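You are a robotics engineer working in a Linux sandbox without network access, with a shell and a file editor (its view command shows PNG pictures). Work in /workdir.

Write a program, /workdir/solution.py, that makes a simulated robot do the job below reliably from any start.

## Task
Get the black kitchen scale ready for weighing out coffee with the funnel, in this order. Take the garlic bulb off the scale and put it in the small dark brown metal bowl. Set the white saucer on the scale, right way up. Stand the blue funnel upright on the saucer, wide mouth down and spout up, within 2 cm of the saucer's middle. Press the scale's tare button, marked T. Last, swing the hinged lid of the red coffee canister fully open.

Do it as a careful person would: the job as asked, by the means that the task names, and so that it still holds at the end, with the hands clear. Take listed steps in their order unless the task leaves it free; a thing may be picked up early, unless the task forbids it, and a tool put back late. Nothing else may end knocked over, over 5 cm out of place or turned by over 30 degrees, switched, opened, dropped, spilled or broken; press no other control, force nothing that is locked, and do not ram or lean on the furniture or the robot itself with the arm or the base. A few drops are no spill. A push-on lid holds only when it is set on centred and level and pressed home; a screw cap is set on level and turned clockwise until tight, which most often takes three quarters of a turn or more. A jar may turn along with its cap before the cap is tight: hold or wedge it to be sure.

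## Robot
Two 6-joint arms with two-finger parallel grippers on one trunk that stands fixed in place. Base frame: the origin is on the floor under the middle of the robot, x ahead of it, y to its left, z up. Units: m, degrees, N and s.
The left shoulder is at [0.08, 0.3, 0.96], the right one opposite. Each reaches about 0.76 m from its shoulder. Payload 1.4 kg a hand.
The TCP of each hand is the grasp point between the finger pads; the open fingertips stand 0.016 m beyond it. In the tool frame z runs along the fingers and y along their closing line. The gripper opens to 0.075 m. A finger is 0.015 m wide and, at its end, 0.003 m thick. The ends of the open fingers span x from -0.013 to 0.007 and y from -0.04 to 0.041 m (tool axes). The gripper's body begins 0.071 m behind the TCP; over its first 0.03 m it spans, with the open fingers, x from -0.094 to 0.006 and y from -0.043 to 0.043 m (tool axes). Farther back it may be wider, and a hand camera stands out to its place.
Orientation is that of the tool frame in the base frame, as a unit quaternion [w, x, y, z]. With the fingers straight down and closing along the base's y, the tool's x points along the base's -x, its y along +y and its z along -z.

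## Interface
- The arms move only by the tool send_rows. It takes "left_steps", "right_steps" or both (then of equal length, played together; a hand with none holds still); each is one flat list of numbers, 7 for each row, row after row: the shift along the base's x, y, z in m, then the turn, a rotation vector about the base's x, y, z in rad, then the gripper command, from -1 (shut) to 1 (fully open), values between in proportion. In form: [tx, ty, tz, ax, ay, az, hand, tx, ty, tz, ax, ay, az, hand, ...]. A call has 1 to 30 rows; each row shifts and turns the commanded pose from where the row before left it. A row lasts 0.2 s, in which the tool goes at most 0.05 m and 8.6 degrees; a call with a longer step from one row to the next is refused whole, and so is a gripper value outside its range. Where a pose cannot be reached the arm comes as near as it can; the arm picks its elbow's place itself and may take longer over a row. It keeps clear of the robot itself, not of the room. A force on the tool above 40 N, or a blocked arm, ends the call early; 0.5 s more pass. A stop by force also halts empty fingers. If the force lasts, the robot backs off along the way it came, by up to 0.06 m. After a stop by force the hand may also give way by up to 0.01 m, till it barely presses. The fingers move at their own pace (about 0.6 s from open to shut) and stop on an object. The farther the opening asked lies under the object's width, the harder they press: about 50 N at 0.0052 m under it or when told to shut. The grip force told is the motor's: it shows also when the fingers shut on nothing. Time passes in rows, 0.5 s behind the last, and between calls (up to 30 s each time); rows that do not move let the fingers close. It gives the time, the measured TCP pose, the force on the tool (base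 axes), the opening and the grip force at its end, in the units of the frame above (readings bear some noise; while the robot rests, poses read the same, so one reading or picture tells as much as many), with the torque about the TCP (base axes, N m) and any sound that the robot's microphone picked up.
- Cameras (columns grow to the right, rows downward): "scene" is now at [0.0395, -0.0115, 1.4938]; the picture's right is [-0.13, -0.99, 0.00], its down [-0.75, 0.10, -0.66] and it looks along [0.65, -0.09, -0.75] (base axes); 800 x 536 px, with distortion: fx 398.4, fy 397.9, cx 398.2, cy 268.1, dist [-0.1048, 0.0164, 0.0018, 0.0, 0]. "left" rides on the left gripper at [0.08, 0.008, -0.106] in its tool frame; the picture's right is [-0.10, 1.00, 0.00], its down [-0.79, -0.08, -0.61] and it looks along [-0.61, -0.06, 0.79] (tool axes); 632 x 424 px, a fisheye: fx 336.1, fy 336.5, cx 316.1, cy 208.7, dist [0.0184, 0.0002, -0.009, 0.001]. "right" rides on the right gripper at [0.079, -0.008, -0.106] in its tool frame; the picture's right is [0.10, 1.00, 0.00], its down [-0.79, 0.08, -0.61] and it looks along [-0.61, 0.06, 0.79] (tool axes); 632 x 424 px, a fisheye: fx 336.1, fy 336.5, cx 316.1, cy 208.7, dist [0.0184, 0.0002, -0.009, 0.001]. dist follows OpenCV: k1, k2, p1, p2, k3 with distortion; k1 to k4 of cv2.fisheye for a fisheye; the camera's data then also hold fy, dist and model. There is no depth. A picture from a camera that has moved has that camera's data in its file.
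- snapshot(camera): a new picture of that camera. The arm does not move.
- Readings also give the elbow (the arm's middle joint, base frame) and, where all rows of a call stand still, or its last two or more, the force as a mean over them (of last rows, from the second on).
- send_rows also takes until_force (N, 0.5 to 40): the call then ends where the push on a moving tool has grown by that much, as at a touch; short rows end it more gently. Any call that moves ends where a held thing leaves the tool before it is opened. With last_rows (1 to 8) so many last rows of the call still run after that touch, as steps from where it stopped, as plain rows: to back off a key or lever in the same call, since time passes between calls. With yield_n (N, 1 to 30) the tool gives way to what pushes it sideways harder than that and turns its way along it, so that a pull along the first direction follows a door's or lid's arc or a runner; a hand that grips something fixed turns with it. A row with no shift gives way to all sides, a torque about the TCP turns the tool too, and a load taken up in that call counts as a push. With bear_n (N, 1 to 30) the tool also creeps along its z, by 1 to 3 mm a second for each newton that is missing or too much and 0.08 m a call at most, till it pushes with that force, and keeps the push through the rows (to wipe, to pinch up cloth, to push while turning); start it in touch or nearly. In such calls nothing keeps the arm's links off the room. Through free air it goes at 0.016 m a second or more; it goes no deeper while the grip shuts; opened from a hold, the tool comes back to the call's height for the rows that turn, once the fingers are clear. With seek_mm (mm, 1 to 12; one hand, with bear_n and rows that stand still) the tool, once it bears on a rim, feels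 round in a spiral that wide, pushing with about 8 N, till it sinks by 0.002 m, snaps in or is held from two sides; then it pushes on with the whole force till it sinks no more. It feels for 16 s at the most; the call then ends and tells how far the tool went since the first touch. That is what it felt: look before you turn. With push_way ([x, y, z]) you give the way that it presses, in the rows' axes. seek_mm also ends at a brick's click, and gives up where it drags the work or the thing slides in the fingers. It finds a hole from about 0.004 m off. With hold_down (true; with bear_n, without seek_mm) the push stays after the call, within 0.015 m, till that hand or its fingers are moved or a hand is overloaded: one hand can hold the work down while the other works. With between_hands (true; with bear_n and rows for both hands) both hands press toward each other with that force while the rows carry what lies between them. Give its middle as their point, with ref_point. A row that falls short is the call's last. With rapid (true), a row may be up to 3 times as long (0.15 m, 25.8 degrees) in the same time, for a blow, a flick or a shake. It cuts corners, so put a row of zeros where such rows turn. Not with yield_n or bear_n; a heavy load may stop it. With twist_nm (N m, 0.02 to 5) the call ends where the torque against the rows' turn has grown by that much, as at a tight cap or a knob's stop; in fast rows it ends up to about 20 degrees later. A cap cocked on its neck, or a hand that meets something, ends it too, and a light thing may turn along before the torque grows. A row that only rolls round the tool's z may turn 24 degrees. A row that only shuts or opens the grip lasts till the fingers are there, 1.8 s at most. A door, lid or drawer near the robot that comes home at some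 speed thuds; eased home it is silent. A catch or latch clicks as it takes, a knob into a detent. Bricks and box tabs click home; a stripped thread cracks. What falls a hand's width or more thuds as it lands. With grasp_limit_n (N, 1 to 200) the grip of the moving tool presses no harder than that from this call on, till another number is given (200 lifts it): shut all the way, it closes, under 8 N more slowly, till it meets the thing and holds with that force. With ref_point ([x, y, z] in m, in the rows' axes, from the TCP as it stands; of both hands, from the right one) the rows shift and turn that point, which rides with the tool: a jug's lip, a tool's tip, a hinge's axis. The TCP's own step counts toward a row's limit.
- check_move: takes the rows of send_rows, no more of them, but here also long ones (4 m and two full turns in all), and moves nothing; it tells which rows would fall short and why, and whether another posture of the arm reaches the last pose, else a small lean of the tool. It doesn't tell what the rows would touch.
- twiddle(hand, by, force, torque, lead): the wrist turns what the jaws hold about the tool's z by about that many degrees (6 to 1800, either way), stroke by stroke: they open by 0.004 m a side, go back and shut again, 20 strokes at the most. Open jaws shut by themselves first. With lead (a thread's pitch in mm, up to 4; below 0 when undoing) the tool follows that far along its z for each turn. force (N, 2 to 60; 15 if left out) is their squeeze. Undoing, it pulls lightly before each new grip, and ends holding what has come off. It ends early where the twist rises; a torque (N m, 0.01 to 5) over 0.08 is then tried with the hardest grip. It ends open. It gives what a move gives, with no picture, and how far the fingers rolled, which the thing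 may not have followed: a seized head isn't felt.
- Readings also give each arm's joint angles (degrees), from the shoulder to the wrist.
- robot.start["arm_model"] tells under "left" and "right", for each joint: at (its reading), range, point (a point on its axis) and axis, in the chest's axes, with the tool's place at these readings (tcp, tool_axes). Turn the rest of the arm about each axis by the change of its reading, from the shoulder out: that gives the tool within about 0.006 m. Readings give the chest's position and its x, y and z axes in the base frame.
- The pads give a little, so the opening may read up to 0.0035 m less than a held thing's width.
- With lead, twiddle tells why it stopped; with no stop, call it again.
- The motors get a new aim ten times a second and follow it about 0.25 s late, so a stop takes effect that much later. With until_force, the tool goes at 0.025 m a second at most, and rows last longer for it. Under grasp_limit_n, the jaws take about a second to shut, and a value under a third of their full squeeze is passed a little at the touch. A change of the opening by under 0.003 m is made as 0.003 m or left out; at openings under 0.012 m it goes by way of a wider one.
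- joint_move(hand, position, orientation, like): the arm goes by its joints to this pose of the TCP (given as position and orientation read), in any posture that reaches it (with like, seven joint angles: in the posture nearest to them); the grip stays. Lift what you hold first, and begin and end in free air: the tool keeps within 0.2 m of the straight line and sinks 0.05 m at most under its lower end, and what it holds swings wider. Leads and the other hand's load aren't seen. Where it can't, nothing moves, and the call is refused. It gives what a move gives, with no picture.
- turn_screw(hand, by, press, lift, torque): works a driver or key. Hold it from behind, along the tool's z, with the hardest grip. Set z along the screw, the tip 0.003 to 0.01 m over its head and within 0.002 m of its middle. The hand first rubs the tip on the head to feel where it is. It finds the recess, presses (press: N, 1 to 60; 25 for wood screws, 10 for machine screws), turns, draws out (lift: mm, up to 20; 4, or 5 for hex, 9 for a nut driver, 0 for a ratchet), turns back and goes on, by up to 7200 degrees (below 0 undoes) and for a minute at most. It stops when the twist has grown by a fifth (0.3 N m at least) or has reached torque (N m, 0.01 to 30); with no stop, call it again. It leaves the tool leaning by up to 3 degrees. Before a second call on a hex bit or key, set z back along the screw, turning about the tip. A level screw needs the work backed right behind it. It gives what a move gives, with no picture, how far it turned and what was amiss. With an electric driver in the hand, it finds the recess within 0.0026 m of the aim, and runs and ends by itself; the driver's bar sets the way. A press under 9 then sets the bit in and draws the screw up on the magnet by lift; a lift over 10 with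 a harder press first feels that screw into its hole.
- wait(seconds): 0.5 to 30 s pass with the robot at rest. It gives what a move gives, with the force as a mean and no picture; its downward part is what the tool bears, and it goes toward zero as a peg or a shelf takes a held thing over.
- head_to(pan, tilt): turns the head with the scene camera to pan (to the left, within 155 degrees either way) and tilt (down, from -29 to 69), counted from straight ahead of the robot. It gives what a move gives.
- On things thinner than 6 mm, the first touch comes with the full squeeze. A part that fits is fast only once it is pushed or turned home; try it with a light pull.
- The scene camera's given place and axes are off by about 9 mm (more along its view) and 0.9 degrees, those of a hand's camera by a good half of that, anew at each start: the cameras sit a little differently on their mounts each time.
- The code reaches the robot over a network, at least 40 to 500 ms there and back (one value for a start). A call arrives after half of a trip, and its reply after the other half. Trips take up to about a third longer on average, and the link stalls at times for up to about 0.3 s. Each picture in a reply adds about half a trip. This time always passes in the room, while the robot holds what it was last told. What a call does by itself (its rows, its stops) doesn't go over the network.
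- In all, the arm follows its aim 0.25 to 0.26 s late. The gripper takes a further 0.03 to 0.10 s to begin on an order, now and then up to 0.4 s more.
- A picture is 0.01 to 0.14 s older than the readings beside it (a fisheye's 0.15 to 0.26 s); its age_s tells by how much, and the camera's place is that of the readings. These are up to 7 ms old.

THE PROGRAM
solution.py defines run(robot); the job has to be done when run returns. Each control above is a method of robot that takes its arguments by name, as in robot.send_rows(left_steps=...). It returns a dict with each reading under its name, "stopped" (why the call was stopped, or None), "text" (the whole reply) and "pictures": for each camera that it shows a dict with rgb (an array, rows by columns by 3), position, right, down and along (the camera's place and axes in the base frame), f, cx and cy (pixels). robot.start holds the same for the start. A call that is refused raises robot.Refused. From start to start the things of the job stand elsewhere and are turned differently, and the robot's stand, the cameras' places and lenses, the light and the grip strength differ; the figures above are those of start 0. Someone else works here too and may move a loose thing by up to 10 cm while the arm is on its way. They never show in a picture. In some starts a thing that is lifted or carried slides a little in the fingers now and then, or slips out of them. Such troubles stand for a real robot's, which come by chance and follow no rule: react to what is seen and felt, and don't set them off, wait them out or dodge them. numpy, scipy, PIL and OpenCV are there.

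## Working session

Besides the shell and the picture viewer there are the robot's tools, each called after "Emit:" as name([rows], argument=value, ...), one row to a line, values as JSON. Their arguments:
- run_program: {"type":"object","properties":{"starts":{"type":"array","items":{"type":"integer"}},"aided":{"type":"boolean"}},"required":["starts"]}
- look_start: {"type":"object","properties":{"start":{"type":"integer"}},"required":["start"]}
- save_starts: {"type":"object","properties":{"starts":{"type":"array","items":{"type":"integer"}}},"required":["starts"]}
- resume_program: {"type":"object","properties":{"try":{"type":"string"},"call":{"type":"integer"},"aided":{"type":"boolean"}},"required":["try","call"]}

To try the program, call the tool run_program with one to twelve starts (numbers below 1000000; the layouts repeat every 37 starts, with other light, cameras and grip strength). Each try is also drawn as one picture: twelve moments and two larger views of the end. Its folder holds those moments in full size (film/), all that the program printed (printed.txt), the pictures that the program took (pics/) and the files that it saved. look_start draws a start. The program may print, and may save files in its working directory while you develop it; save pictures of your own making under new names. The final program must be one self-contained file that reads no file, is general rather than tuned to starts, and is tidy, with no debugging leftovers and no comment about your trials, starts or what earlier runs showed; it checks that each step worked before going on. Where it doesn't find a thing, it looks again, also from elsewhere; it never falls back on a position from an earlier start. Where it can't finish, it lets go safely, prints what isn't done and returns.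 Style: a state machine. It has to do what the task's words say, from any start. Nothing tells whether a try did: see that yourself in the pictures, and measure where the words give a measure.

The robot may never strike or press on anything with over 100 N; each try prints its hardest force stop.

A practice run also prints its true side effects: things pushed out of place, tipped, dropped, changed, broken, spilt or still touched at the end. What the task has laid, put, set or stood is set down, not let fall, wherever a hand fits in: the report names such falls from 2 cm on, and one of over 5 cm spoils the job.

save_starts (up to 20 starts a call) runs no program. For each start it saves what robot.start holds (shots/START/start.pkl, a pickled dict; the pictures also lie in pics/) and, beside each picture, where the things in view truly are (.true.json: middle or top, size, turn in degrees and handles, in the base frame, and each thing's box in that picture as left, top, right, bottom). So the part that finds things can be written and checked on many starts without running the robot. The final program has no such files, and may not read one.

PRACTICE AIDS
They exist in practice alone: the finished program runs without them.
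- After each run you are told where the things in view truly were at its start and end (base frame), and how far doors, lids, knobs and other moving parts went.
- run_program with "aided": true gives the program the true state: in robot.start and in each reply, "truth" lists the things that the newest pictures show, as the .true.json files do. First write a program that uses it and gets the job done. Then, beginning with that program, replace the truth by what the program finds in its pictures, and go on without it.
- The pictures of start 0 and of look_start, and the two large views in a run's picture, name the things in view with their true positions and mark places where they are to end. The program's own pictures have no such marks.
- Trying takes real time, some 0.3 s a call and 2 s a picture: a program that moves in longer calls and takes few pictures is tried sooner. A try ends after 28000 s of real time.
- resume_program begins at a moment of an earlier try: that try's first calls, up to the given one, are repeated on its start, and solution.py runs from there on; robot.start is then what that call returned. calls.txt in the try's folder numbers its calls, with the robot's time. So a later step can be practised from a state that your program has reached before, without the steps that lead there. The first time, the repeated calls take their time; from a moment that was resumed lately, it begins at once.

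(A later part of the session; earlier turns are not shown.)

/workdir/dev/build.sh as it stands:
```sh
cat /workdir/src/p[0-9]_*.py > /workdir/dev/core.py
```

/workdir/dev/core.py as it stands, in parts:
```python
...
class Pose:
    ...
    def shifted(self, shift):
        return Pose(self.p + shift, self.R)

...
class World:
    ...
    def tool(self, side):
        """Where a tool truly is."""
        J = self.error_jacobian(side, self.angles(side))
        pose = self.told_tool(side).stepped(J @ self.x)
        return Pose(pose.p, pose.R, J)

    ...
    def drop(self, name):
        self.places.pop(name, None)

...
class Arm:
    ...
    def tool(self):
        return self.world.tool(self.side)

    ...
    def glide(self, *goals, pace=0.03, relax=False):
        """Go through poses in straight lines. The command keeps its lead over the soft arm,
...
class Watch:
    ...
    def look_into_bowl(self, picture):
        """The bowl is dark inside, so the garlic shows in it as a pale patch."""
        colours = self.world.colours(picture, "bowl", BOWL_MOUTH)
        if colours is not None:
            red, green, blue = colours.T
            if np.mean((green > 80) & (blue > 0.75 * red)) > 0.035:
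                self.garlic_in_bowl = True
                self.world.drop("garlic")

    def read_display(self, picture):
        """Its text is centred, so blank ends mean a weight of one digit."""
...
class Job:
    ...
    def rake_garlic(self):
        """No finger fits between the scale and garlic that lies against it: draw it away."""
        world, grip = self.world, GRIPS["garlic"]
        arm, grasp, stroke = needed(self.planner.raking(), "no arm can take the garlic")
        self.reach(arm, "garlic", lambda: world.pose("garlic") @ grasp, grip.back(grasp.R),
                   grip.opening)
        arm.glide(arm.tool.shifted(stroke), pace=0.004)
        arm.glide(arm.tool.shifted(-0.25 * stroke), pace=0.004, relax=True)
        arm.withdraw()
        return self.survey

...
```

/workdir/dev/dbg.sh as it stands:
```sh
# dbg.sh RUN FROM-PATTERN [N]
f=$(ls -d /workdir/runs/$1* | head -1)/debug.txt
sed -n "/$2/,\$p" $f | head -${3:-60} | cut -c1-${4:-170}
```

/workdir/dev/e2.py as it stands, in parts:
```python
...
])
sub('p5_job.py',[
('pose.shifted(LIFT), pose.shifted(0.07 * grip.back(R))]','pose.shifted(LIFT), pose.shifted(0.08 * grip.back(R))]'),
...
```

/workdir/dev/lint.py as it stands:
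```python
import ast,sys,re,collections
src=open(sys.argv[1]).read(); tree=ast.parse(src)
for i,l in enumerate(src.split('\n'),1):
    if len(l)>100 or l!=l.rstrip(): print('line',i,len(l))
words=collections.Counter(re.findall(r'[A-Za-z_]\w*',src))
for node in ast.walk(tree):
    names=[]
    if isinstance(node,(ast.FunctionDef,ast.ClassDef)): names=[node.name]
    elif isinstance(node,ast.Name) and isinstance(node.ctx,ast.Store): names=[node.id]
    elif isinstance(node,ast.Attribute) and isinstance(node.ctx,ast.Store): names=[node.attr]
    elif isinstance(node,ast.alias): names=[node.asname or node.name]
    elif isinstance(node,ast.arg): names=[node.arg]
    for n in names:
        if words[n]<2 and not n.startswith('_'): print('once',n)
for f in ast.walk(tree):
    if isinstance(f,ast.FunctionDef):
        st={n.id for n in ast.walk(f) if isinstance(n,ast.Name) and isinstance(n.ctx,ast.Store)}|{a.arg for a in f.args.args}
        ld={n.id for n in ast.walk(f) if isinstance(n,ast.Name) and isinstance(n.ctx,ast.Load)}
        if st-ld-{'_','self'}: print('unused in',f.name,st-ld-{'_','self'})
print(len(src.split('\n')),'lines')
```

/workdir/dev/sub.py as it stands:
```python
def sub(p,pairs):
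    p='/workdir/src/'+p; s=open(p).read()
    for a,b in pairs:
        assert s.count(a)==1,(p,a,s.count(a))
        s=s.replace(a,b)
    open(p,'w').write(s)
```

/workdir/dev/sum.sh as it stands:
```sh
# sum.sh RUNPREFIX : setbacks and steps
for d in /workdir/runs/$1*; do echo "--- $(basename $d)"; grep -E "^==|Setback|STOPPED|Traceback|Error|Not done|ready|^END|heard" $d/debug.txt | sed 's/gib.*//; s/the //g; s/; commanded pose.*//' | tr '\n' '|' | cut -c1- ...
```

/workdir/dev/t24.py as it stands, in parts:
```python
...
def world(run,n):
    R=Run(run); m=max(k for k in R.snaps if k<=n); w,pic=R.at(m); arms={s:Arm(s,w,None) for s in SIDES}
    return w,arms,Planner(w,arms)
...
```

```bash
cd /workdir; cp dev/sol_v4.py solution.py; sh dev/sum.sh 046 1100 | sed 's/garlic in bowl/P/g'; grep -E "grip" runs/046_start28/debug.txt | cut -c1-60 | tr '\n' '|'; sh dev/dbg.sh 046_start28 RAKE 30 150
```

```text
--- 046_start26
== P |== LEAVE 0 [ 620. -107.    0.] 0.07999999999999999|Setback: right arm has no free way.|== LEAVE 1 [ 560. -320.  900.] 0.02|== P |== LEAVE 2 [ 599. -111.    0.] 0.02|== P |== RAKE|== P |The scale is ready and canister is open.|END 144 262.1|

--- 046_start28
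== P |== LEAVE 0 [ 552. -147.    0.] 0.03|== P |== RAKE|== P |== LEAVE 1 [ 515. -208.  900.] 0.06|== P |== LEAVE 2 [ 599. -146.    0.] 0.02|== P |== RAKE|== P |== RAKE|== P |The scale is ready and canister is open.|END 221 384.9|

--- 046_start7
== P |== LEAVE 0 [ 534. -105.    0.] 0.02|== P |== LEAVE 1 [ 425. -145.  899.] 0.03|== P |== LEAVE 2 [ 496. -104.    0.] 0.02|== P |The scale is ready and canister is open.|END 158 249.3|

 #2 grip 0.0749 0.1 0.0749 0.0| #4 grip 0.0749 0.0 0.0749 0.0| #25 grip 0.0749 0.1 0.0468 15.5| #32 grip 0.0749 0.0 0.0587 0.2| #35 grip 0.0749 0.0 0.0745 0.1| #84 grip 0.0749 0.1 0.0464 13.6| #90 grip 0.0749 0.1 0.0583 0.1| #93 grip 0.0749 0.1 0.0745 0.1| #113 grip 0.0749 0.0 0.0497 11.8| #120 grip 0.0749 0.2 0.0616 0.0| #123 grip 0.0749 0.0 0.0749 0.1| #197 grip 0.0749 0.2 0.0518 16.2| #213 grip 0.0749 0.0 0.0594 0.1| #218 grip 0.0749 0.1 0.0745 0.1|== RAKE
 #39 look right  can+ sca+ sau+(-1 -1 -0) fun+(2 -0 -0) bow+(2 -2 0) 
 #40 t84 r -> (515 -164 1007) h17 t24 r0 via1 err [ 0. -3.  4.] 1.1deg lead [-0.  3. -4.] w74.5
 #42 look right  can+(-1 1 0)y0/0 sca+(0 0 0) sau+(-1 -1 -1) fun+(1 -0 0) bow+(2 -2 1) gar+(4 1 20)L1/44 lid+0/-0 
 #43 t88 r -> (523 -161 985) h17 t24 r0  err [-2. -1. -0.] 0.5deg lead [ 1.  3. -3.] w74.5
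 #45 look right  can+(-1 1 -0)y0/0 sca+(0 0 -0) sau+(-1 -1 -1) fun+(1 -0 0) bow+(2 -2 1) gar+(3 1 20)L1/44 
 #46 t91 r -> (533 -157 962) h17 t24 r1  err [2. 0. 3.] 0.3deg lead [-0.  3. -7.] w74.5
 #48 look right  can+(-1 1 -0)y0/0 sca+(0 0 -0) sau+(-1 -1 -1) fun+(1 -0 0) bow+(2 -2 1) gar+(3 1 20)L1/44 lid+0/-0 
 #49 t95 r -> (543 -154 939) h17 t24 r0  err [0. 1. 2.] 0.4deg lead [-0.  2. -9.] w74.5
 #50 t96 r -> (543 -154 939) h17 t24 r0  err [ 1.  0. -0.] 0.5deg lead [-1.  2. -8.] w74.5
 #52 look right  can+(-1 1 -0)y0/0 sca+(0 0 -0) sau+(-1 -1 -1) fun+(-1 3 0) lid+0/-0 
 #53 look scene  can+(-1 1 -0)y0/0 sca+(0 0 -0) sau+(-1 -1 -1) bow+(2 -2 1) gar+(3 1 20)L2/44 lid+0/-0 
 #54 t101 r -> (543 -155 940) h18 t23 r1  err [-2.  2. -4.] 0.7deg lead [ 1.  0. -4.] w74.5
 #55 t102 r -> (543 -155 940) h18 t23 r1  err [-1.  0. -3.] 0.8deg lead [ 2.  0. -1.] w74.5
 #56 t103 r -> (543 -155 940) h18 t23 r1  err [-0.  0. -2.] 0.5deg lead [2. 0. 2.] w74.5
 #57 t104 r -> (543 -155 940) h18 t23 r1  err [ 1.  1. -2.] 0.2deg lead [ 1. -0.  4.] w74.5
 #58 t107 r -> (556 -197 938) h18 t23 r1  err [1. 2. 6.] 1.2deg lead [ 1. -2. -2.] w74.5
 #59 t108 r -> (554 -185 944) h19 t24 r2  err [ 2. -1. -2.] 0.2deg lead [-2.  1.  2.] w74.5
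 #60 t111 r -> (525 -195 1009) h19 t24 r2  err [ 0.  0. -8.] 0.8deg lead [-0. -0.  8.] w74.5
 #61 t114 r -> (230 -300 1050) h0 t22 r0 via1 err [ 2. -0.  1.] 0.5deg lead [-2.  0. -1.] w74.5
 #64 look scene  can+ sca+ sau+(-1 -1 -1) funX(-22 30 0) bow+(2 -2 1) gar+(-0 13 21)L3/44 lid+0/-0 
 #64 search funnel True 0.8s  fun+(1 1 0)
== the garlic in the bowl gib False zero True
 #65 look right  can+ sca+ sau+(-1 -1 -1) fun+(2 0 -0) bow+(2 -2 1) 
 #66 t123 r -> (528 -184 990) h67 t24 r5 via1 err [-2. -2. -2.] 0.5deg lead [2. 2. 2.] w74.5
 #68 look right  can+(-1 1 -0)y0/0 sca+(0 0 -0) sau+(-1 -1 -1) fun+(1 1 0) bow+(2 -2 1) gar+(2 13 18)L2/44 lid+0/-0 
 #69 t127 r -> (536 -175 965) h66 t24 r4  err [-0. -0.  5.] 0.3deg lead [ 1.  2. -4.] w74.5
 #71 look right  can+(-1 1 -0)y0/0 sca+(0 0 0) sau+(-1 -1 -1) fun+(1 1 0) bow+(3 -2 0) gar+(3 13 17)L2/44 lid+0/-0 
 #72 t131 r -> (541 -166 941) h66 t24 r4  err [1. 1. 3.] 0.8deg lead [ 1.  2. -7.] w74.5
 #74 look right  can+(-1 1 -0)y0/0 sca+(0 0 0) sau+(-1 -1 -1) fun+(0 1 0) bow+(3 -2 0) 
```

View /workdir/runs/046_start28/film.png

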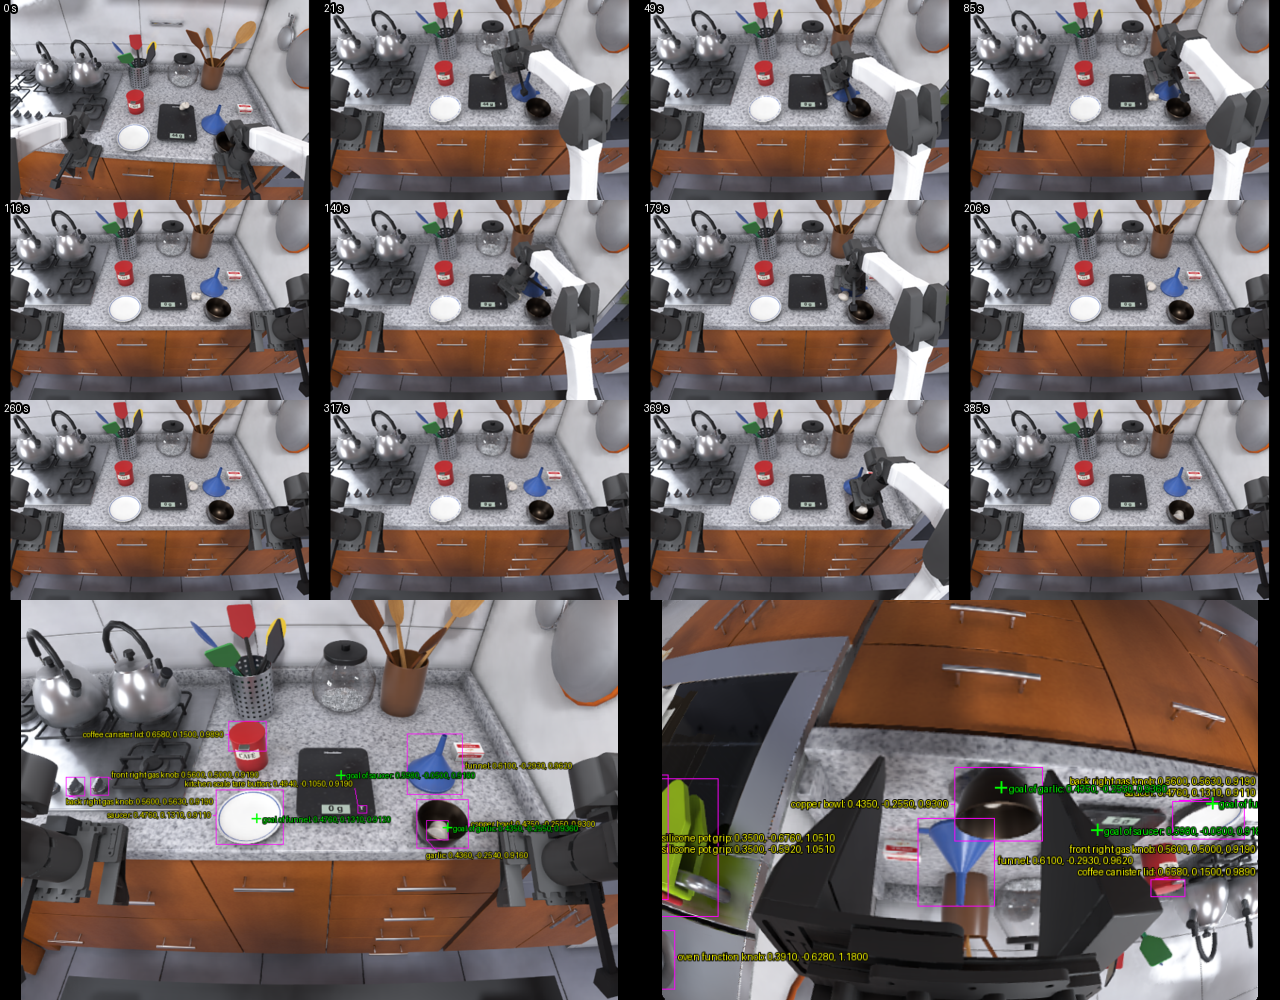

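```bash
cd /workdir/dev; cat > e4.py <<'E'
from sub import sub
sub('p5_job.py',[
('''        arm.glide(arm.tool.shifted(stroke), pace=0.004)
''','''        world.drop("garlic")
        arm.glide(arm.tool.shifted(stroke), pace=0.004)
'''),
])
E
python3 e4.py; sh build.sh; python3 lint.py core.py; cd ..; cat runs/0{38,39,40,41,42,43}_*/printed.txt | sed 's/stopped in row [0-9]* //; s/; the commanded.*//' | sort | uniq -c | sort -rn | cut -c1-150; for d in runs/0{38,39,40,41,42,43}_*; do echo -n "$(grep -c Setback $d/printed.txt) "; done; echo; diff dev/sol_v4.py dev/core.py | grep '^>' | head -120
```

```text
unused in outline {'_step'}
1740 lines
     34 The scale is ready and the canister is open.
     20 Setback: the right arm has no free way.
      7 Setback: the right arm was stopped: (right hand): the held thing left the tool
      7 Setback: no arm can take the garlic.
      5 Setback: the bowl is not where it was.
      4 Setback: the funnel is not where it was.
      3 Setback: the saucer is not where it was.
      3 None None None [0.002]
      2 Setback: the left arm was stopped: (left hand): the held thing left the tool
      2 Not done: the garlic in the bowl; the saucer on the scale; the funnel on the saucer; the scale tared; the lid's catch undone; the canister bac
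      1 {'right_grip_width': 0.0555, 'right_gripper_force': 0.0, 'right_position': [0.498, -0.1764, 0.9405]}
      1 {'right_grip_width': 0.0515, 'right_gripper_force': 0.1, 'right_position': [0.4976, -0.1777, 1.013], 'clock': 112.8}
      1 {'right_grip_width': 0.0515, 'right_gripper_force': 0.1, 'right_position': [0.4976, -0.1776, 0.9388], 'clock': 110.7}
      1 right_torque: [-0.01, 0.12, -0.02]
      1 right_position: [0.498, -0.1764, 0.9405]
      1 right_orientation: [0.204, -0.109, 0.972, 0.04]
      1 right_mean force: [1.97, 1.17, 1.27]
      1 right_joint angles: [15.2, 28.5, 0.0, 78.5, 49.1, 89.0, 2.5]
      1 right_gripper_force: 0.2
      1 right_grip_width: 0.0555
      1 right_ft_force: [2.4, 1.2, 0.7]
      1 right_elbow: [0.2012, -0.2619, 1.192]
      1 right joints allow a turn about the tool's z of: [120.0, -120.0]
      1 left_torque: [0.0, -0.01, 0.0]
      1 left_position: [0.2315, 0.2996, 1.0497]
      1 left_orientation: [0.192, -0.001, 0.981, 0.002]
      1 left_mean force: [-0.29, -0.29, -0.26]
      1 left_joint angles: [0.3, -29.5, 0.0, 110.1, 77.3, 90.3, 0.4]
      1 left_gripper_force: 0.0
      1 left_grip_width: 0.075
      1 left_ft_force: [0.0, 0.0, -0.1]
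      1 left_elbow: [-0.05, 0.301, 1.19]
      1 head pan, tilt: [0.1, 50.0]
      1 clock: 108.4
      1 chest position: [-0.0, 0.0002, 0.9602]
      1 chest axes: [[1.0, 0.0, 0.0], [0.0, 1.0, 0.0], [0.0, 0.0, 1.0]]
      1 [0.542, -0.0029, 0.9355] [3.3, 3.5, 8.1] None [0.002]
      1 [0.5419, -0.0029, 0.9342] [-5.1, -2.9, 9.9] None [0.002]
      1 [0.5419, -0.0028, 0.9349] [3.7, 2.0, 10.2] None [0.002]
      1 [0.5417, -0.0028, 0.9366] [-5.5, -3.1, 2.8] click [0.0012]
      1 Setback: the garlic has slipped out.
      1 None None None [0.0012]
0 0 0 0 0 0 0 0 0 0 1 0 1 0 0 0 1 1 0 0 1 1 0 0 0 2 2 1 0 0 0 1 0 0 21 1 8 1 1 2 0 1 2 0 0 0 
>     """A convex part. With a cue, its silhouette is looked for; it always hides and obstructs.
>     Where space is tight, the hand may nudge it aside by `gives`."""
>     def __init__(self, points, cue=None, rough=0.0003, edge_where=None, gives=0.0):
>         self.gives, self.hull = gives, ConvexHull(points)
>     "funnel": [Solid(lathe((0.0555, 0.0), (0.0555, 0.0072), (0.0083, 0.0725)), "blue",
>                      gives=0.015),
>                    edge_where=lambda p: p[:, 2] > 0.012, gives=0.008)],
> class NoWay(Setback):
>     """No free way was found, and the arm has not moved."""
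> 
> 
>         easy = (10 + 19 * leeway < elbow < 172 - 9 * leeway and abs(pitch) < 86.5 - 4.5 * leeway
>     def clearance(self, poses, opening, spare=(), near=None, leeway=0, tight=False):
>                             + [part.gap(place.local(points)) + tight * part.gives
>                                for parts, place in obstacles for part in parts
>                                if isinstance(part, Solid)]))
>     def fits(self, poses, opening, spare=(), margin=0.002, leeway=1, tight=False):
>         gaps = self.clearance(poses, opening, spare, leeway=leeway, tight=tight)
>     def route(self, goal, margin, tight=False):
>         """The shortest of some detours to a pose that keeps clear of everything. Only where
>         there is none may it brush the things that give way."""
>             gaps = self.clearance(poses, self.opening, near=self.world.angles(self.side),
>                                   tight=tight)
>         if best > -0.7 * margin:
>             return best_way
>         if tight:
>             raise NoWay(f"the {self.side} arm has no free way")
>         return self.route(goal, margin, tight=True)
> LIFT = 0.03 * UP
>         for (leeway, tight), errand, side in itertools.product(
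>                 ((1, False), (0.3, False), (0.3, True)), ERRANDS[name], grip.sides):
>                 poses = [pose, pose.shifted(LIFT), pose.shifted(0.08 * grip.back(R))]
>                 if not arm.fits(poses, grip.opening, [name], leeway=leeway, tight=tight):
>                     continue
>                 if self.setting_attitude(arm, errand, grasp.inverse(), R, 0.015, height,
>                                          leeway) is not None:
>     def raking(self):
>         """An arm, its pose round the garlic with the fingertips just above the scale's top, and
>         a sideways stroke that leads away from the scale; or None."""
>         grip, garlic = GRIPS["garlic"], self.world.pose("garlic")
>         outward = garlic.p - self.world.pose("scale").p
>         for arm in (self.arms[side] for side in grip.sides):
>             for R in self.attitudes(arm, garlic.p, grip.tilts):
>                 grasp = grip.grasp(R).shifted(PAN[2] * UP)
>                 pose, stroke = garlic @ grasp, 0.045 * np.sign(outward @ R[:, 1]) * R[:, 1]
>                 way_in = [pose, pose.shifted(0.08 * grip.back(R))]
>                 if all(arm.fits(poses, grip.opening, spare, leeway=0.3, tight=True)
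>                        for poses, spare in ((way_in, ["garlic"]),
>                                             ([pose.shifted(stroke)], ["garlic", "funnel"]))):
>                     return arm, grasp, stroke
>         return None
> 
>     def draw_back(self):
>         """Take the held thing back over the spot where it was taken, if there is a way."""
>         with contextlib.suppress(NoWay):
>             self.carrier.travel(self.taken_at, pace=0.02)
> 
>                 self.draw_back()
>         world, grip, plan = self.world, GRIPS[name], self.planner.errand(name)
>         if plan is None and name == "garlic":
>             return self.rake_garlic
>         self.errand, arm, grasp = needed(plan, f"no arm can take the {name}")
> 
>         def goal():
>             pose = world.pose(name) @ grasp
>             if arm.clearance([pose, pose.shifted(LIFT)], grip.opening, leeway=0.1) is None:
>                 raise Setback(f"the {name} is harder to reach than it seemed")
>             return pose
> 
>         self.reach(arm, name, goal, grip.back(grasp.R), grip.opening)
>         self.carrier, self.taken_at = arm, arm.tool.shifted(LIFT)
>     def rake_garlic(self):
>         """No finger fits between the scale and garlic that lies against it: draw it away."""
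>         world, grip = self.world, GRIPS["garlic"]
>         arm, grasp, stroke = needed(self.planner.raking(), "no arm can take the garlic")
>         self.reach(arm, "garlic", lambda: world.pose("garlic") @ grasp, grip.back(grasp.R),
>                    grip.opening)
>         world.drop("garlic")
>         arm.glide(arm.tool.shifted(stroke), pace=0.004)
>         arm.glide(arm.tool.shifted(-0.25 * stroke), pace=0.004, relax=True)
>         arm.withdraw()
>         return self.survey
> 
>         self.draw_back()
```

```bash
cd /workdir; cp dev/core.py dev/sol_v5.py; cp dev/core.py solution.py; md5sum solution.py; cat summ.py dev/ends.py | head -60
```

```text
5769b3e9f99ff8360d9152350f7bc02c  solution.py
import json,sys,pickle,glob
import numpy as np
for s in sorted(int(p.split('/')[1]) for p in glob.glob('shots/*/start.pkl')):
    t={o['name']:o for o in json.load(open(f'shots/{s}/pics/000_scene.true.json'))['things']}
    d=pickle.load(open(f'shots/{s}/start.pkl','rb'))
    sc=np.array(t['kitchen scale']['centre'][:2])
    f=lambda n: '(%5.2f %5.2f)'%tuple(np.array(t[n]['centre'][:2])-sc) if n in t else 'none'
    print('%2d'%s,'sc',sc,t['kitchen scale']['yaw'],'g',f('garlic'),'b',f('copper bowl'),'s',f('saucer'),'f',f('funnel'),t['funnel']['yaw'],'c',f('coffee canister'),'L',np.round(d['left_position'],2),'R',np.round(d['right_position'],2), '' if abs(d['left_orientation'][2])>.99 and abs(d['right_orientation'][2])>.99 else (d['left_orientation'],d['right_orientation']))
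import sys,glob,os,cv2,numpy as np
tiles=[]
for d in sorted(glob.glob('/workdir/runs/'+sys.argv[1]+'*')):
    f=sorted(glob.glob(d+'/pics/*scene*.png'))[-1]
    im=cv2.imread(f)[90:350,210:590]
    im=cv2.resize(im,None,fx=1.1,fy=1.1,interpolation=cv2.INTER_CUBIC)
    cv2.putText(im,os.path.basename(d)[9:],(4,18),0,0.6,(0,255,255),2); tiles.append(im)
while len(tiles)%4: tiles.append(np.zeros_like(tiles[0]))
cv2.imwrite('/workdir/pics/ends.png',np.vstack([np.hstack(tiles[i:i+4]) for i in range(0,len(tiles),4)]))
```

Emit:
run_program(starts=[2036,2037,2038,2039,2040,2041,2042,2043,2044,2045,2061,2063])

```text
start 2036: the program ran to its end; ended at 430 s after 329 calls; force stops 0; side effects: none; picture: runs/047_start2036/film.png
truly, at the start (base frame, m): garlic middle [0.638, -0.026, 0.936], turned 109.0 degrees; copper bowl middle [0.505, -0.315, 0.93], turned -76.0 degrees; saucer middle [0.48, 0.245, 0.911], turned -112.0 degrees; kitchen scale pan top [0.598, 0.0, 0.918], turned -90.0 degrees; funnel middle [0.674, -0.181, 0.962], turned -90.0 degrees; kitchen scale tare button middle [0.494, -0.055, 0.919], slid to -0.0 (shut 0.0, open 0.002); coffee canister lid middle [0.658, 0.2, 0.989], turned to -0.0 degrees (shut 0.0, open 105.0); front right gas knob middle [0.56, 0.55, 0.919], turned to 0.0 degrees (shut 0.0, open 180.0); coffee canister middle [0.66, 0.2, 0.942], turned -90.0 degrees; matches box middle [0.68, -0.34, 0.915], turned -90.0 degrees; utensil unit top drawer middle [0.644, -0.215, 0.719], slid to 0.0 (shut 0.0, open 0.43); back right gas knob middle [0.56, 0.613, 0.919], turned to 0.0 degrees (shut 0.0, open 180.0); kitchen scale middle [0.58, 0.0, 0.909], turned -90.0 degrees
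truly, at the end (base frame, m): garlic middle [0.502, -0.31, 0.924], turned 82.0 degrees; copper bowl middle [0.505, -0.315, 0.93], turned -76.0 degrees; saucer middle [0.599, -0.007, 0.929], turned -132.0 degrees; funnel middle [0.601, -0.017, 1.0], turned -74.0 degrees; kitchen scale tare button middle [0.494, -0.055, 0.919], slid to -0.0 (shut 0.0, open 0.002); coffee canister lid middle [0.716, 0.191, 1.03], turned to 105.0 degrees (shut 0.0, open 105.0); silicone pot grip middle [0.35, -0.542, 1.051], turned -90.0 degrees; oven function knob middle [0.391, -0.577, 1.18], turned to 0.0 degrees (shut 0.0, open 120.0); silicone pot grip middle [0.35, -0.626, 1.051], turned -90.0 degrees; front right gas knob middle [0.56, 0.55, 0.919], turned to 0.0 degrees (shut 0.0, open 180.0); strainer middle [0.6, -0.423, 1.291], turned -90.0 degrees
truly, parts that move: kitchen scale tare button slides from 0 (shut) to 2 (open) mm: -0 at the start, -0 to 2 on the way, -0 at the end; coffee canister lid turns from 0 (shut) to 105 (open) degrees: -0 at the start, -0 to 105 on the way, 105 at the end; front right gas knob turns from 0 (shut) to 180 (open) degrees: 0 at the start, 0 to 0 on the way, 0 at the end; utensil unit top drawer slides from 0 (shut) to 430 (open) mm: 0 at the start, 0 to 0 on the way, 0 at the end; back right gas knob turns from 0 (shut) to 180 (open) degrees: 0 at the start, 0 to 0 on the way, 0 at the end; oven function knob turns from 0 (shut) to 120 (open) degrees: 0 at the start, 0 to 0 on the way, 0 at the end; utensil unit second drawer slides from 0 (shut) to 430 (open) mm: 0 at the start, 0 to 0 on the way, 0 at the end; kettle whistle turns from 0 (shut) to 70 (open) degrees: -0 at the start, -0 to -0 on the way, -0 at the end
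The scale is ready and the canister is open.

start 2037: the program ran to its end; ended at 425 s after 331 calls; force stops 0; side effects: none; picture: runs/047_start2037/film.png
truly, at the start (base frame, m): garlic middle [0.632, 0.006, 0.936], turned -103.0 degrees; copper bowl middle [0.453, -0.265, 0.93], turned -108.0 degrees; saucer middle [0.46, 0.276, 0.911], turned -4.0 degrees; kitchen scale pan top [0.598, 0.0, 0.918], turned -90.0 degrees; funnel middle [0.629, -0.199, 0.962], turned -90.0 degrees; kitchen scale tare button middle [0.494, -0.055, 0.919], slid to -0.0 (shut 0.0, open 0.002); coffee canister lid middle [0.658, 0.2, 0.989], turned to -0.0 degrees (shut 0.0, open 105.0); silicone pot grip middle [0.35, -0.542, 1.051], turned -90.0 degrees; front right gas knob middle [0.56, 0.55, 0.919], turned to 0.0 degrees (shut 0.0, open 180.0); coffee canister middle [0.66, 0.2, 0.942], turned -90.0 degrees; matches box middle [0.68, -0.34, 0.915], turned -90.0 degrees; utensil unit top drawer middle [0.644, -0.215, 0.719], slid to 0.0 (shut 0.0, open 0.43); silicone pot grip middle [0.35, -0.626, 1.051], turned -90.0 degrees; back right gas knob middle [0.56, 0.613, 0.919], turned to 0.0 degrees (shut 0.0, open 180.0); kitchen scale middle [0.58, 0.0, 0.909], turned -90.0 degrees; oven function knob middle [0.391, -0.577, 1.18], turned to 0.0 degrees (shut 0.0, open 120.0)
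truly, at the end (base frame, m): garlic middle [0.449, -0.269, 0.924], turned -131.0 degrees; copper bowl middle [0.453, -0.265, 0.93], turned -108.0 degrees; saucer middle [0.596, -0.002, 0.929], turned -23.0 degrees; funnel middle [0.602, -0.009, 1.001], turned -70.0 degrees; kitchen scale tare button middle [0.494, -0.055, 0.919], slid to -0.0 (shut 0.0, open 0.002); coffee canister lid middle [0.716, 0.197, 1.03], turned to 105.0 degrees (shut 0.0, open 105.0); silicone pot grip middle [0.35, -0.542, 1.051], turned -90.0 degrees; silicone pot grip middle [0.35, -0.626, 1.051], turned -90.0 degrees; oven function knob middle [0.391, -0.577, 1.18], turned to 0.0 degrees (shut 0.0, open 120.0); front right gas knob middle [0.56, 0.55, 0.919], turned to 0.0 degrees (shut 0.0, open 180.0); strainer middle [0.6, -0.423, 1.291], turned -90.0 degrees; coffee canister middle [0.662, 0.201, 0.942], turned -94.0 degrees; printed tea towel middle [0.35, -0.732, 0.968], its own corners [[0.34, -0.674, 0.824], [0.345, -0.783, 0.823], [0.353, -0.786, 0.862], [0.359, -0.675, 0.859]], 6% lying open
truly, parts that move: kitchen scale tare button slides from 0 (shut) to 2 (open) mm: -0 at the start, -0 to 2 on the way, -0 at the end; coffee canister lid turns from 0 (shut) to 105 (open) degrees: -0 at the start, -0 to 105 on the way, 105 at the end; front right gas knob turns from 0 (shut) to 180 (open) degrees: 0 at the start, 0 to 0 on the way, 0 at the end; utensil unit top drawer slides from 0 (shut) to 430 (open) mm: 0 at the start, 0 to 0 on the way, 0 at the end; back right gas knob turns from 0 (shut) to 180 (open) degrees: 0 at the start, 0 to 0 on the way, 0 at the end; oven function knob turns from 0 (shut) to 120 (open) degrees: 0 at the start, 0 to 0 on the way, 0 at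 the end; back middle gas knob turns from 0 (shut) to 180 (open) degrees: 0 at the start, 0 to 0 on the way, 0 at the end; kettle whistle turns from 0 (shut) to 70 (open) degrees: -0 at the start, -0 to -0 on the way, -0 at the end
Setback: the funnel is not where it was.
The scale is ready and the canister is open.

start 2038: the program ran to its end; ended at 483 s after 350 calls; force stops 0; side effects: none; picture: runs/047_start2038/film.png
truly, at the start (base frame, m): garlic middle [0.599, -0.031, 0.936], turned -111.0 degrees; copper bowl middle [0.461, -0.217, 0.93], turned -80.0 degrees; saucer middle [0.473, 0.205, 0.911], turned -27.0 degrees; kitchen scale pan top [0.598, -0.05, 0.918], turned -90.0 degrees; funnel middle [0.618, -0.231, 0.962], turned -90.0 degrees; kitchen scale tare button middle [0.494, -0.105, 0.919], slid to -0.0 (shut 0.0, open 0.002); coffee canister lid middle [0.658, 0.15, 0.989], turned to -0.0 degrees (shut 0.0, open 105.0); front right gas knob middle [0.56, 0.5, 0.919], turned to 0.0 degrees (shut 0.0, open 180.0); silicone pot grip middle [0.35, -0.592, 1.051], turned -90.0 degrees; back right gas knob middle [0.56, 0.563, 0.919], turned to 0.0 degrees (shut 0.0, open 180.0); kitchen scale middle [0.58, -0.05, 0.909], turned -90.0 degrees; utensil unit top drawer middle [0.644, -0.265, 0.719], slid to 0.0 (shut 0.0, open 0.43); matches box middle [0.68, -0.39, 0.915], turned -90.0 degrees; coffee canister middle [0.66, 0.15, 0.942], turned -90.0 degrees; back middle gas knob middle [0.56, 0.625, 0.919], turned to 0.0 degrees (shut 0.0, open 180.0); silicone pot grip middle [0.35, -0.676, 1.051], turned -90.0 degrees
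truly, at the end (base frame, m): garlic middle [0.459, -0.217, 0.924], turned -131.0 degrees; copper bowl middle [0.461, -0.217, 0.93], turned -80.0 degrees; saucer middle [0.597, -0.053, 0.929], turned -46.0 degrees; funnel middle [0.6, -0.064, 1.0], turned -74.0 degrees; kitchen scale tare button middle [0.494, -0.105, 0.919], slid to -0.0 (shut 0.0, open 0.002); coffee canister lid middle [0.713, 0.143, 1.03], turned to 105.0 degrees (shut 0.0, open 105.0); silicone pot grip middle [0.35, -0.592, 1.051], turned -90.0 degrees; oven function knob middle [0.391, -0.628, 1.18], turned to 0.0 degrees (shut 0.0, open 120.0); silicone pot grip middle [0.35, -0.676, 1.051], turned -90.0 degrees; front right gas knob middle [0.56, 0.5, 0.919], turned to 0.0 degrees (shut 0.0, open 180.0); back right gas knob middle [0.56, 0.563, 0.919], turned to 0.0 degrees (shut 0.0, open 180.0)
truly, parts that move: kitchen scale tare button slides from 0 (shut) to 2 (open) mm: -0 at the start, -0 to 2 on the way, -0 at the end; coffee canister lid turns from 0 (shut) to 105 (open) degrees: -0 at the start, -0 to 105 on the way, 105 at the end; front right gas knob turns from 0 (shut) to 180 (open) degrees: 0 at the start, 0 to 0 on the way, 0 at the end; back right gas knob turns from 0 (shut) to 180 (open) degrees: 0 at the start, 0 to 0 on the way, 0 at the end; utensil unit top drawer slides from 0 (shut) to 430 (open) mm: 0 at the start, 0 to 0 on the way, 0 at the end; back middle gas knob turns from 0 (shut) to 180 (open) degrees: 0 at the start, 0 to 0 on the way, 0 at the end; oven function knob turns from 0 (shut) to 120 (open) degrees: 0 at the start, 0 to 0 on the way, 0 at the end; kettle whistle turns from 0 (shut) to 70 (open) degrees: -0 at the start, -0 to -0 on the way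, -0 at the end
The scale is ready and the canister is open.

start 2039: the program ran to its end; ended at 446 s after 334 calls; force stops 0; side effects: none; picture: runs/047_start2039/film.png
truly, at the start (base frame, m): garlic middle [0.559, 0.024, 0.936], turned -76.0 degrees; copper bowl middle [0.501, -0.187, 0.93], turned 1.0 degrees; saucer middle [0.526, 0.243, 0.911], turned 99.0 degrees; kitchen scale pan top [0.598, 0.05, 0.918], turned -90.0 degrees; funnel middle [0.623, -0.161, 0.962], turned -90.0 degrees; kitchen scale tare button middle [0.494, -0.005, 0.919], slid to -0.0 (shut 0.0, open 0.002); coffee canister lid middle [0.658, 0.25, 0.989], turned to -0.0 degrees (shut 0.0, open 105.0); silicone pot grip middle [0.35, -0.492, 1.051], turned -90.0 degrees; silicone pot grip middle [0.35, -0.575, 1.051], turned -90.0 degrees; coffee canister middle [0.66, 0.25, 0.942], turned -90.0 degrees; kitchen scale middle [0.58, 0.05, 0.909], turned -90.0 degrees; matches box middle [0.68, -0.29, 0.915], turned -90.0 degrees; oven function knob middle [0.391, -0.527, 1.18], turned to 0.0 degrees (shut 0.0, open 120.0); front right gas knob middle [0.56, 0.6, 0.919], turned to 0.0 degrees (shut 0.0, open 180.0); printed tea towel middle [0.35, -0.682, 0.968], its own corners [[0.34, -0.624, 0.824], [0.345, -0.733, 0.823], [0.353, -0.736, 0.862], [0.359, -0.625, 0.859]], 6% lying open; utensil unit top drawer middle [0.644, -0.165, 0.719], slid to 0.0 (shut 0.0, open 0.43)
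truly, at the end (base frame, m): garlic middle [0.501, -0.195, 0.924], turned -92.0 degrees; copper bowl middle [0.497, -0.193, 0.93], turned -2.0 degrees; saucer middle [0.598, 0.047, 0.929], turned 82.0 degrees; kitchen scale pan top [0.598, 0.05, 0.918], turned -90.0 degrees; funnel middle [0.596, 0.039, 1.001], turned -103.0 degrees; kitchen scale tare button middle [0.494, -0.005, 0.919], slid to -0.0 (shut 0.0, open 0.002); coffee canister lid middle [0.717, 0.242, 1.03], turned to 105.0 degrees (shut 0.0, open 105.0); silicone pot grip middle [0.35, -0.492, 1.051], turned -90.0 degrees; silicone pot grip middle [0.35, -0.575, 1.051], turned -90.0 degrees; oven function knob middle [0.391, -0.527, 1.18], turned to 0.0 degrees (shut 0.0, open 120.0); printed tea towel middle [0.35, -0.682, 0.968], its own corners [[0.34, -0.624, 0.824], [0.345, -0.733, 0.823], [0.353, -0.736, 0.862], [0.359, -0.625, 0.859]], 6% lying open; strainer middle [0.6, -0.373, 1.291], turned -90.0 degrees; coffee canister middle [0.663, 0.247, 0.942], turned -95.0 degrees; kitchen scale middle [0.58, 0.05, 0.909], turned -90.0 degrees
truly, parts that move: kitchen scale tare button slides from 0 (shut) to 2 (open) mm: -0 at the start, -0 to 2 on the way, -0 at the end; coffee canister lid turns from 0 (shut) to 105 (open) degrees: -0 at the start, -0 to 105 on the way, 105 at the end; oven function knob turns from 0 (shut) to 120 (open) degrees: 0 at the start, 0 to 0 on the way, 0 at the end; front right gas knob turns from 0 (shut) to 180 (open) degrees: 0 at the start, 0 to 0 on the way, 0 at the end; utensil unit top drawer slides from 0 (shut) to 430 (open) mm: 0 at the start, 0 to 0 on the way, 0 at the end; oven door turns from 0 (shut) to 88 (open) degrees: -0 at the start, -0 to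 -0 on the way, -0 at the end; utensil unit second drawer slides from 0 (shut) to 430 (open) mm: 0 at the start, 0 to 0 on the way, 0 at the end; back right gas knob turns from 0 (shut) to 180 (open) degrees: 0 at the start, 0 to 0 on the way, 0 at the end
The scale is ready and the canister is open.

start 2040: the program ran to its end; ended at 419 s after 335 calls; force stops 0; side effects: none; picture: runs/047_start2040/film.png
truly, at the start (base frame, m): garlic middle [0.574, -0.034, 0.936], turned -8.0 degrees; copper bowl middle [0.454, -0.242, 0.93], turned 63.0 degrees; saucer middle [0.488, 0.199, 0.911], turned -39.0 degrees; kitchen scale pan top [0.598, 0.0, 0.918], turned -90.0 degrees; funnel middle [0.662, -0.174, 0.962], turned -90.0 degrees; kitchen scale tare button middle [0.494, -0.055, 0.919], slid to -0.0 (shut 0.0, open 0.002); coffee canister lid middle [0.658, 0.2, 0.989], turned to -0.0 degrees (shut 0.0, open 105.0); silicone pot grip middle [0.35, -0.542, 1.051], turned -90.0 degrees; front right gas knob middle [0.56, 0.55, 0.919], turned to 0.0 degrees (shut 0.0, open 180.0); coffee canister middle [0.66, 0.2, 0.942], turned -90.0 degrees; matches box middle [0.68, -0.34, 0.915], turned -90.0 degrees; utensil unit top drawer middle [0.644, -0.215, 0.719], slid to 0.0 (shut 0.0, open 0.43); back right gas knob middle [0.56, 0.613, 0.919], turned to 0.0 degrees (shut 0.0, open 180.0); kitchen scale middle [0.58, 0.0, 0.909], turned -90.0 degrees; printed tea towel middle [0.35, -0.732, 0.968], its own corners [[0.34, -0.674, 0.824], [0.345, -0.783, 0.823], [0.353, -0.786, 0.862], [0.359, -0.675, 0.859]], 6% lying open
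truly, at the end (base frame, m): garlic middle [0.458, -0.24, 0.924], turned -22.0 degrees; copper bowl middle [0.454, -0.242, 0.93], turned 63.0 degrees; saucer middle [0.599, -0.001, 0.929], turned -53.0 degrees; funnel middle [0.604, -0.008, 1.001], turned -75.0 degrees; kitchen scale tare button middle [0.494, -0.055, 0.919], slid to -0.0 (shut 0.0, open 0.002); coffee canister lid middle [0.715, 0.191, 1.03], turned to 105.0 degrees (shut 0.0, open 105.0); silicone pot grip middle [0.35, -0.542, 1.051], turned -90.0 degrees; silicone pot grip middle [0.35, -0.626, 1.051], turned -90.0 degrees; oven function knob middle [0.391, -0.577, 1.18], turned to 0.0 degrees (shut 0.0, open 120.0); front right gas knob middle [0.56, 0.55, 0.919], turned to 0.0 degrees (shut 0.0, open 180.0); strainer middle [0.6, -0.423, 1.291], turned -90.0 degrees
truly, parts that move: kitchen scale tare button slides from 0 (shut) to 2 (open) mm: -0 at the start, -0 to 2 on the way, -0 at the end; coffee canister lid turns from 0 (shut) to 105 (open) degrees: -0 at the start, -0 to 105 on the way, 105 at the end; front right gas knob turns from 0 (shut) to 180 (open) degrees: 0 at the start, 0 to 0 on the way, 0 at the end; utensil unit top drawer slides from 0 (shut) to 430 (open) mm: 0 at the start, 0 to 0 on the way, 0 at the end; back right gas knob turns from 0 (shut) to 180 (open) degrees: 0 at the start, 0 to 0 on the way, 0 at the end; oven function knob turns from 0 (shut) to 120 (open) degrees: 0 at the start, 0 to 0 on the way, 0 at the end; utensil unit second drawer slides from 0 (shut) to 430 (open) mm: 0 at the start, 0 to 0 on the way, 0 at the end; kettle whistle turns from 0 (shut) to 70 (open) degrees: -0 at the start, -0 to -0 on the way, -0 at the end
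The scale is ready and the canister is open.

start 2041: the program ran to its end; ended at 441 s after 343 calls; force stops 0; side effects: none; picture: runs/047_start2041/film.png
truly, at the start (base frame, m): garlic middle [0.61, 0.055, 0.936], turned 0.0 degrees; copper bowl middle [0.463, -0.261, 0.93], turned -22.0 degrees; saucer middle [0.501, 0.178, 0.911], turned -175.0 degrees; kitchen scale pan top [0.598, 0.0, 0.918], turned -90.0 degrees; funnel middle [0.622, -0.179, 0.962], turned -90.0 degrees; kitchen scale tare button middle [0.494, -0.055, 0.919], slid to -0.0 (shut 0.0, open 0.002); coffee canister lid middle [0.658, 0.2, 0.989], turned to -0.0 degrees (shut 0.0, open 105.0); silicone pot grip middle [0.35, -0.542, 1.051], turned -90.0 degrees; front right gas knob middle [0.56, 0.55, 0.919], turned to 0.0 degrees (shut 0.0, open 180.0); coffee canister middle [0.66, 0.2, 0.942], turned -90.0 degrees; matches box middle [0.68, -0.34, 0.915], turned -90.0 degrees; silicone pot grip middle [0.35, -0.626, 1.051], turned -90.0 degrees; utensil unit top drawer middle [0.644, -0.215, 0.719], slid to 0.0 (shut 0.0, open 0.43); back right gas knob middle [0.56, 0.613, 0.919], turned to 0.0 degrees (shut 0.0, open 180.0); kitchen scale middle [0.58, 0.0, 0.909], turned -90.0 degrees; oven function knob middle [0.391, -0.577, 1.18], turned to 0.0 degrees (shut 0.0, open 120.0)
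truly, at the end (base frame, m): garlic middle [0.468, -0.26, 0.924], turned -35.0 degrees; copper bowl middle [0.463, -0.261, 0.93], turned -22.0 degrees; saucer middle [0.6, -0.002, 0.929], turned 169.0 degrees; funnel middle [0.602, -0.012, 1.0], turned -75.0 degrees; kitchen scale tare button middle [0.494, -0.055, 0.919], slid to -0.0 (shut 0.0, open 0.002); coffee canister lid middle [0.717, 0.202, 1.03], turned to 105.0 degrees (shut 0.0, open 105.0); silicone pot grip middle [0.35, -0.542, 1.051], turned -90.0 degrees; oven function knob middle [0.391, -0.577, 1.18], turned to 0.0 degrees (shut 0.0, open 120.0); silicone pot grip middle [0.35, -0.626, 1.051], turned -90.0 degrees; front right gas knob middle [0.56, 0.55, 0.919], turned to 0.0 degrees (shut 0.0, open 180.0); strainer middle [0.6, -0.423, 1.291], turned -90.0 degrees
truly, parts that move: kitchen scale tare button slides from 0 (shut) to 2 (open) mm: -0 at the start, -0 to 2 on the way, -0 at the end; coffee canister lid turns from 0 (shut) to 105 (open) degrees: -0 at the start, -0 to 105 on the way, 105 at the end; front right gas knob turns from 0 (shut) to 180 (open) degrees: 0 at the start, 0 to 0 on the way, 0 at the end; utensil unit top drawer slides from 0 (shut) to 430 (open) mm: 0 at the start, 0 to 0 on the way, 0 at the end; back right gas knob turns from 0 (shut) to 180 (open) degrees: 0 at the start, 0 to 0 on the way, 0 at the end; oven function knob turns from 0 (shut) to 120 (open) degrees: 0 at the start, 0 to 0 on the way, 0 at the end; back middle gas knob turns from 0 (shut) to 180 (open) degrees: 0 at the start, 0 to 0 on the way, 0 at the end; kettle whistle turns from 0 (shut) to 70 (open) degrees: -0 at the start, -0 to -0 on the way, -0 at the end
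Setback: the saucer is not where it was.
The scale is ready and the canister is open.

start 2042: the program ran to its end; ended at 493 s after 337 calls; force stops 0; side effects: none; picture: runs/047_start2042/film.png
truly, at the start (base frame, m): garlic middle [0.493, 0.042, 0.936], turned 162.0 degrees; copper bowl middle [0.369, -0.187, 0.93], turned -42.0 degrees; saucer middle [0.371, 0.219, 0.911], turned 108.0 degrees; kitchen scale pan top [0.498, 0.0, 0.918], turned -90.0 degrees; funnel middle [0.574, -0.219, 0.962], turned -90.0 degrees; kitchen scale tare button middle [0.394, -0.055, 0.919], slid to -0.0 (shut 0.0, open 0.002); coffee canister lid middle [0.558, 0.2, 0.989], turned to -0.0 degrees (shut 0.0, open 105.0); matches box middle [0.58, -0.34, 0.915], turned -90.0 degrees; strainer middle [0.5, -0.423, 1.291], turned -90.0 degrees; wooden spoon middle [0.747, -0.198, 1.05], turned -162.0 degrees; front right gas knob middle [0.46, 0.55, 0.919], turned to 0.0 degrees (shut 0.0, open 180.0); back right gas knob middle [0.46, 0.612, 0.919], turned to 0.0 degrees (shut 0.0, open 180.0); tea strainer middle [0.67, -0.434, 1.279], turned -90.0 degrees; kitchen scale middle [0.48, 0.0, 0.909], turned -90.0 degrees; spoon crock middle [0.795, -0.2, 0.975], turned -90.0 degrees; back middle gas knob middle [0.46, 0.675, 0.919], turned to 0.0 degrees (shut 0.0, open 180.0)
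truly, at the end (base frame, m): garlic middle [0.364, -0.187, 0.924], turned 140.0 degrees; copper bowl middle [0.37, -0.187, 0.93], turned -42.0 degrees; saucer middle [0.497, -0.005, 0.929], turned 91.0 degrees; funnel middle [0.502, -0.016, 1.0], turned -68.0 degrees; kitchen scale tare button middle [0.394, -0.055, 0.919], slid to -0.0 (shut 0.0, open 0.002); coffee canister lid middle [0.618, 0.199, 1.03], turned to 105.0 degrees (shut 0.0, open 105.0); silicone pot grip middle [0.25, -0.542, 1.051], turned -90.0 degrees; silicone pot grip middle [0.25, -0.626, 1.051], turned -90.0 degrees; front right gas knob middle [0.46, 0.55, 0.919], turned to 0.0 degrees (shut 0.0, open 180.0); strainer middle [0.5, -0.423, 1.291], turned -90.0 degrees; coffee canister middle [0.563, 0.203, 0.942], turned -94.0 degrees; matches box middle [0.58, -0.34, 0.915], turned -90.0 degrees; back right gas knob middle [0.46, 0.612, 0.919], turned to 0.0 degrees (shut 0.0, open 180.0); kitchen scale middle [0.48, 0.0, 0.909], turned -90.0 degrees; printed tea towel middle [0.25, -0.732, 0.968], its own corners [[0.24, -0.674, 0.824], [0.245, -0.783, 0.823], [0.253, -0.786, 0.862], [0.259, -0.675, 0.859]], 6% lying open
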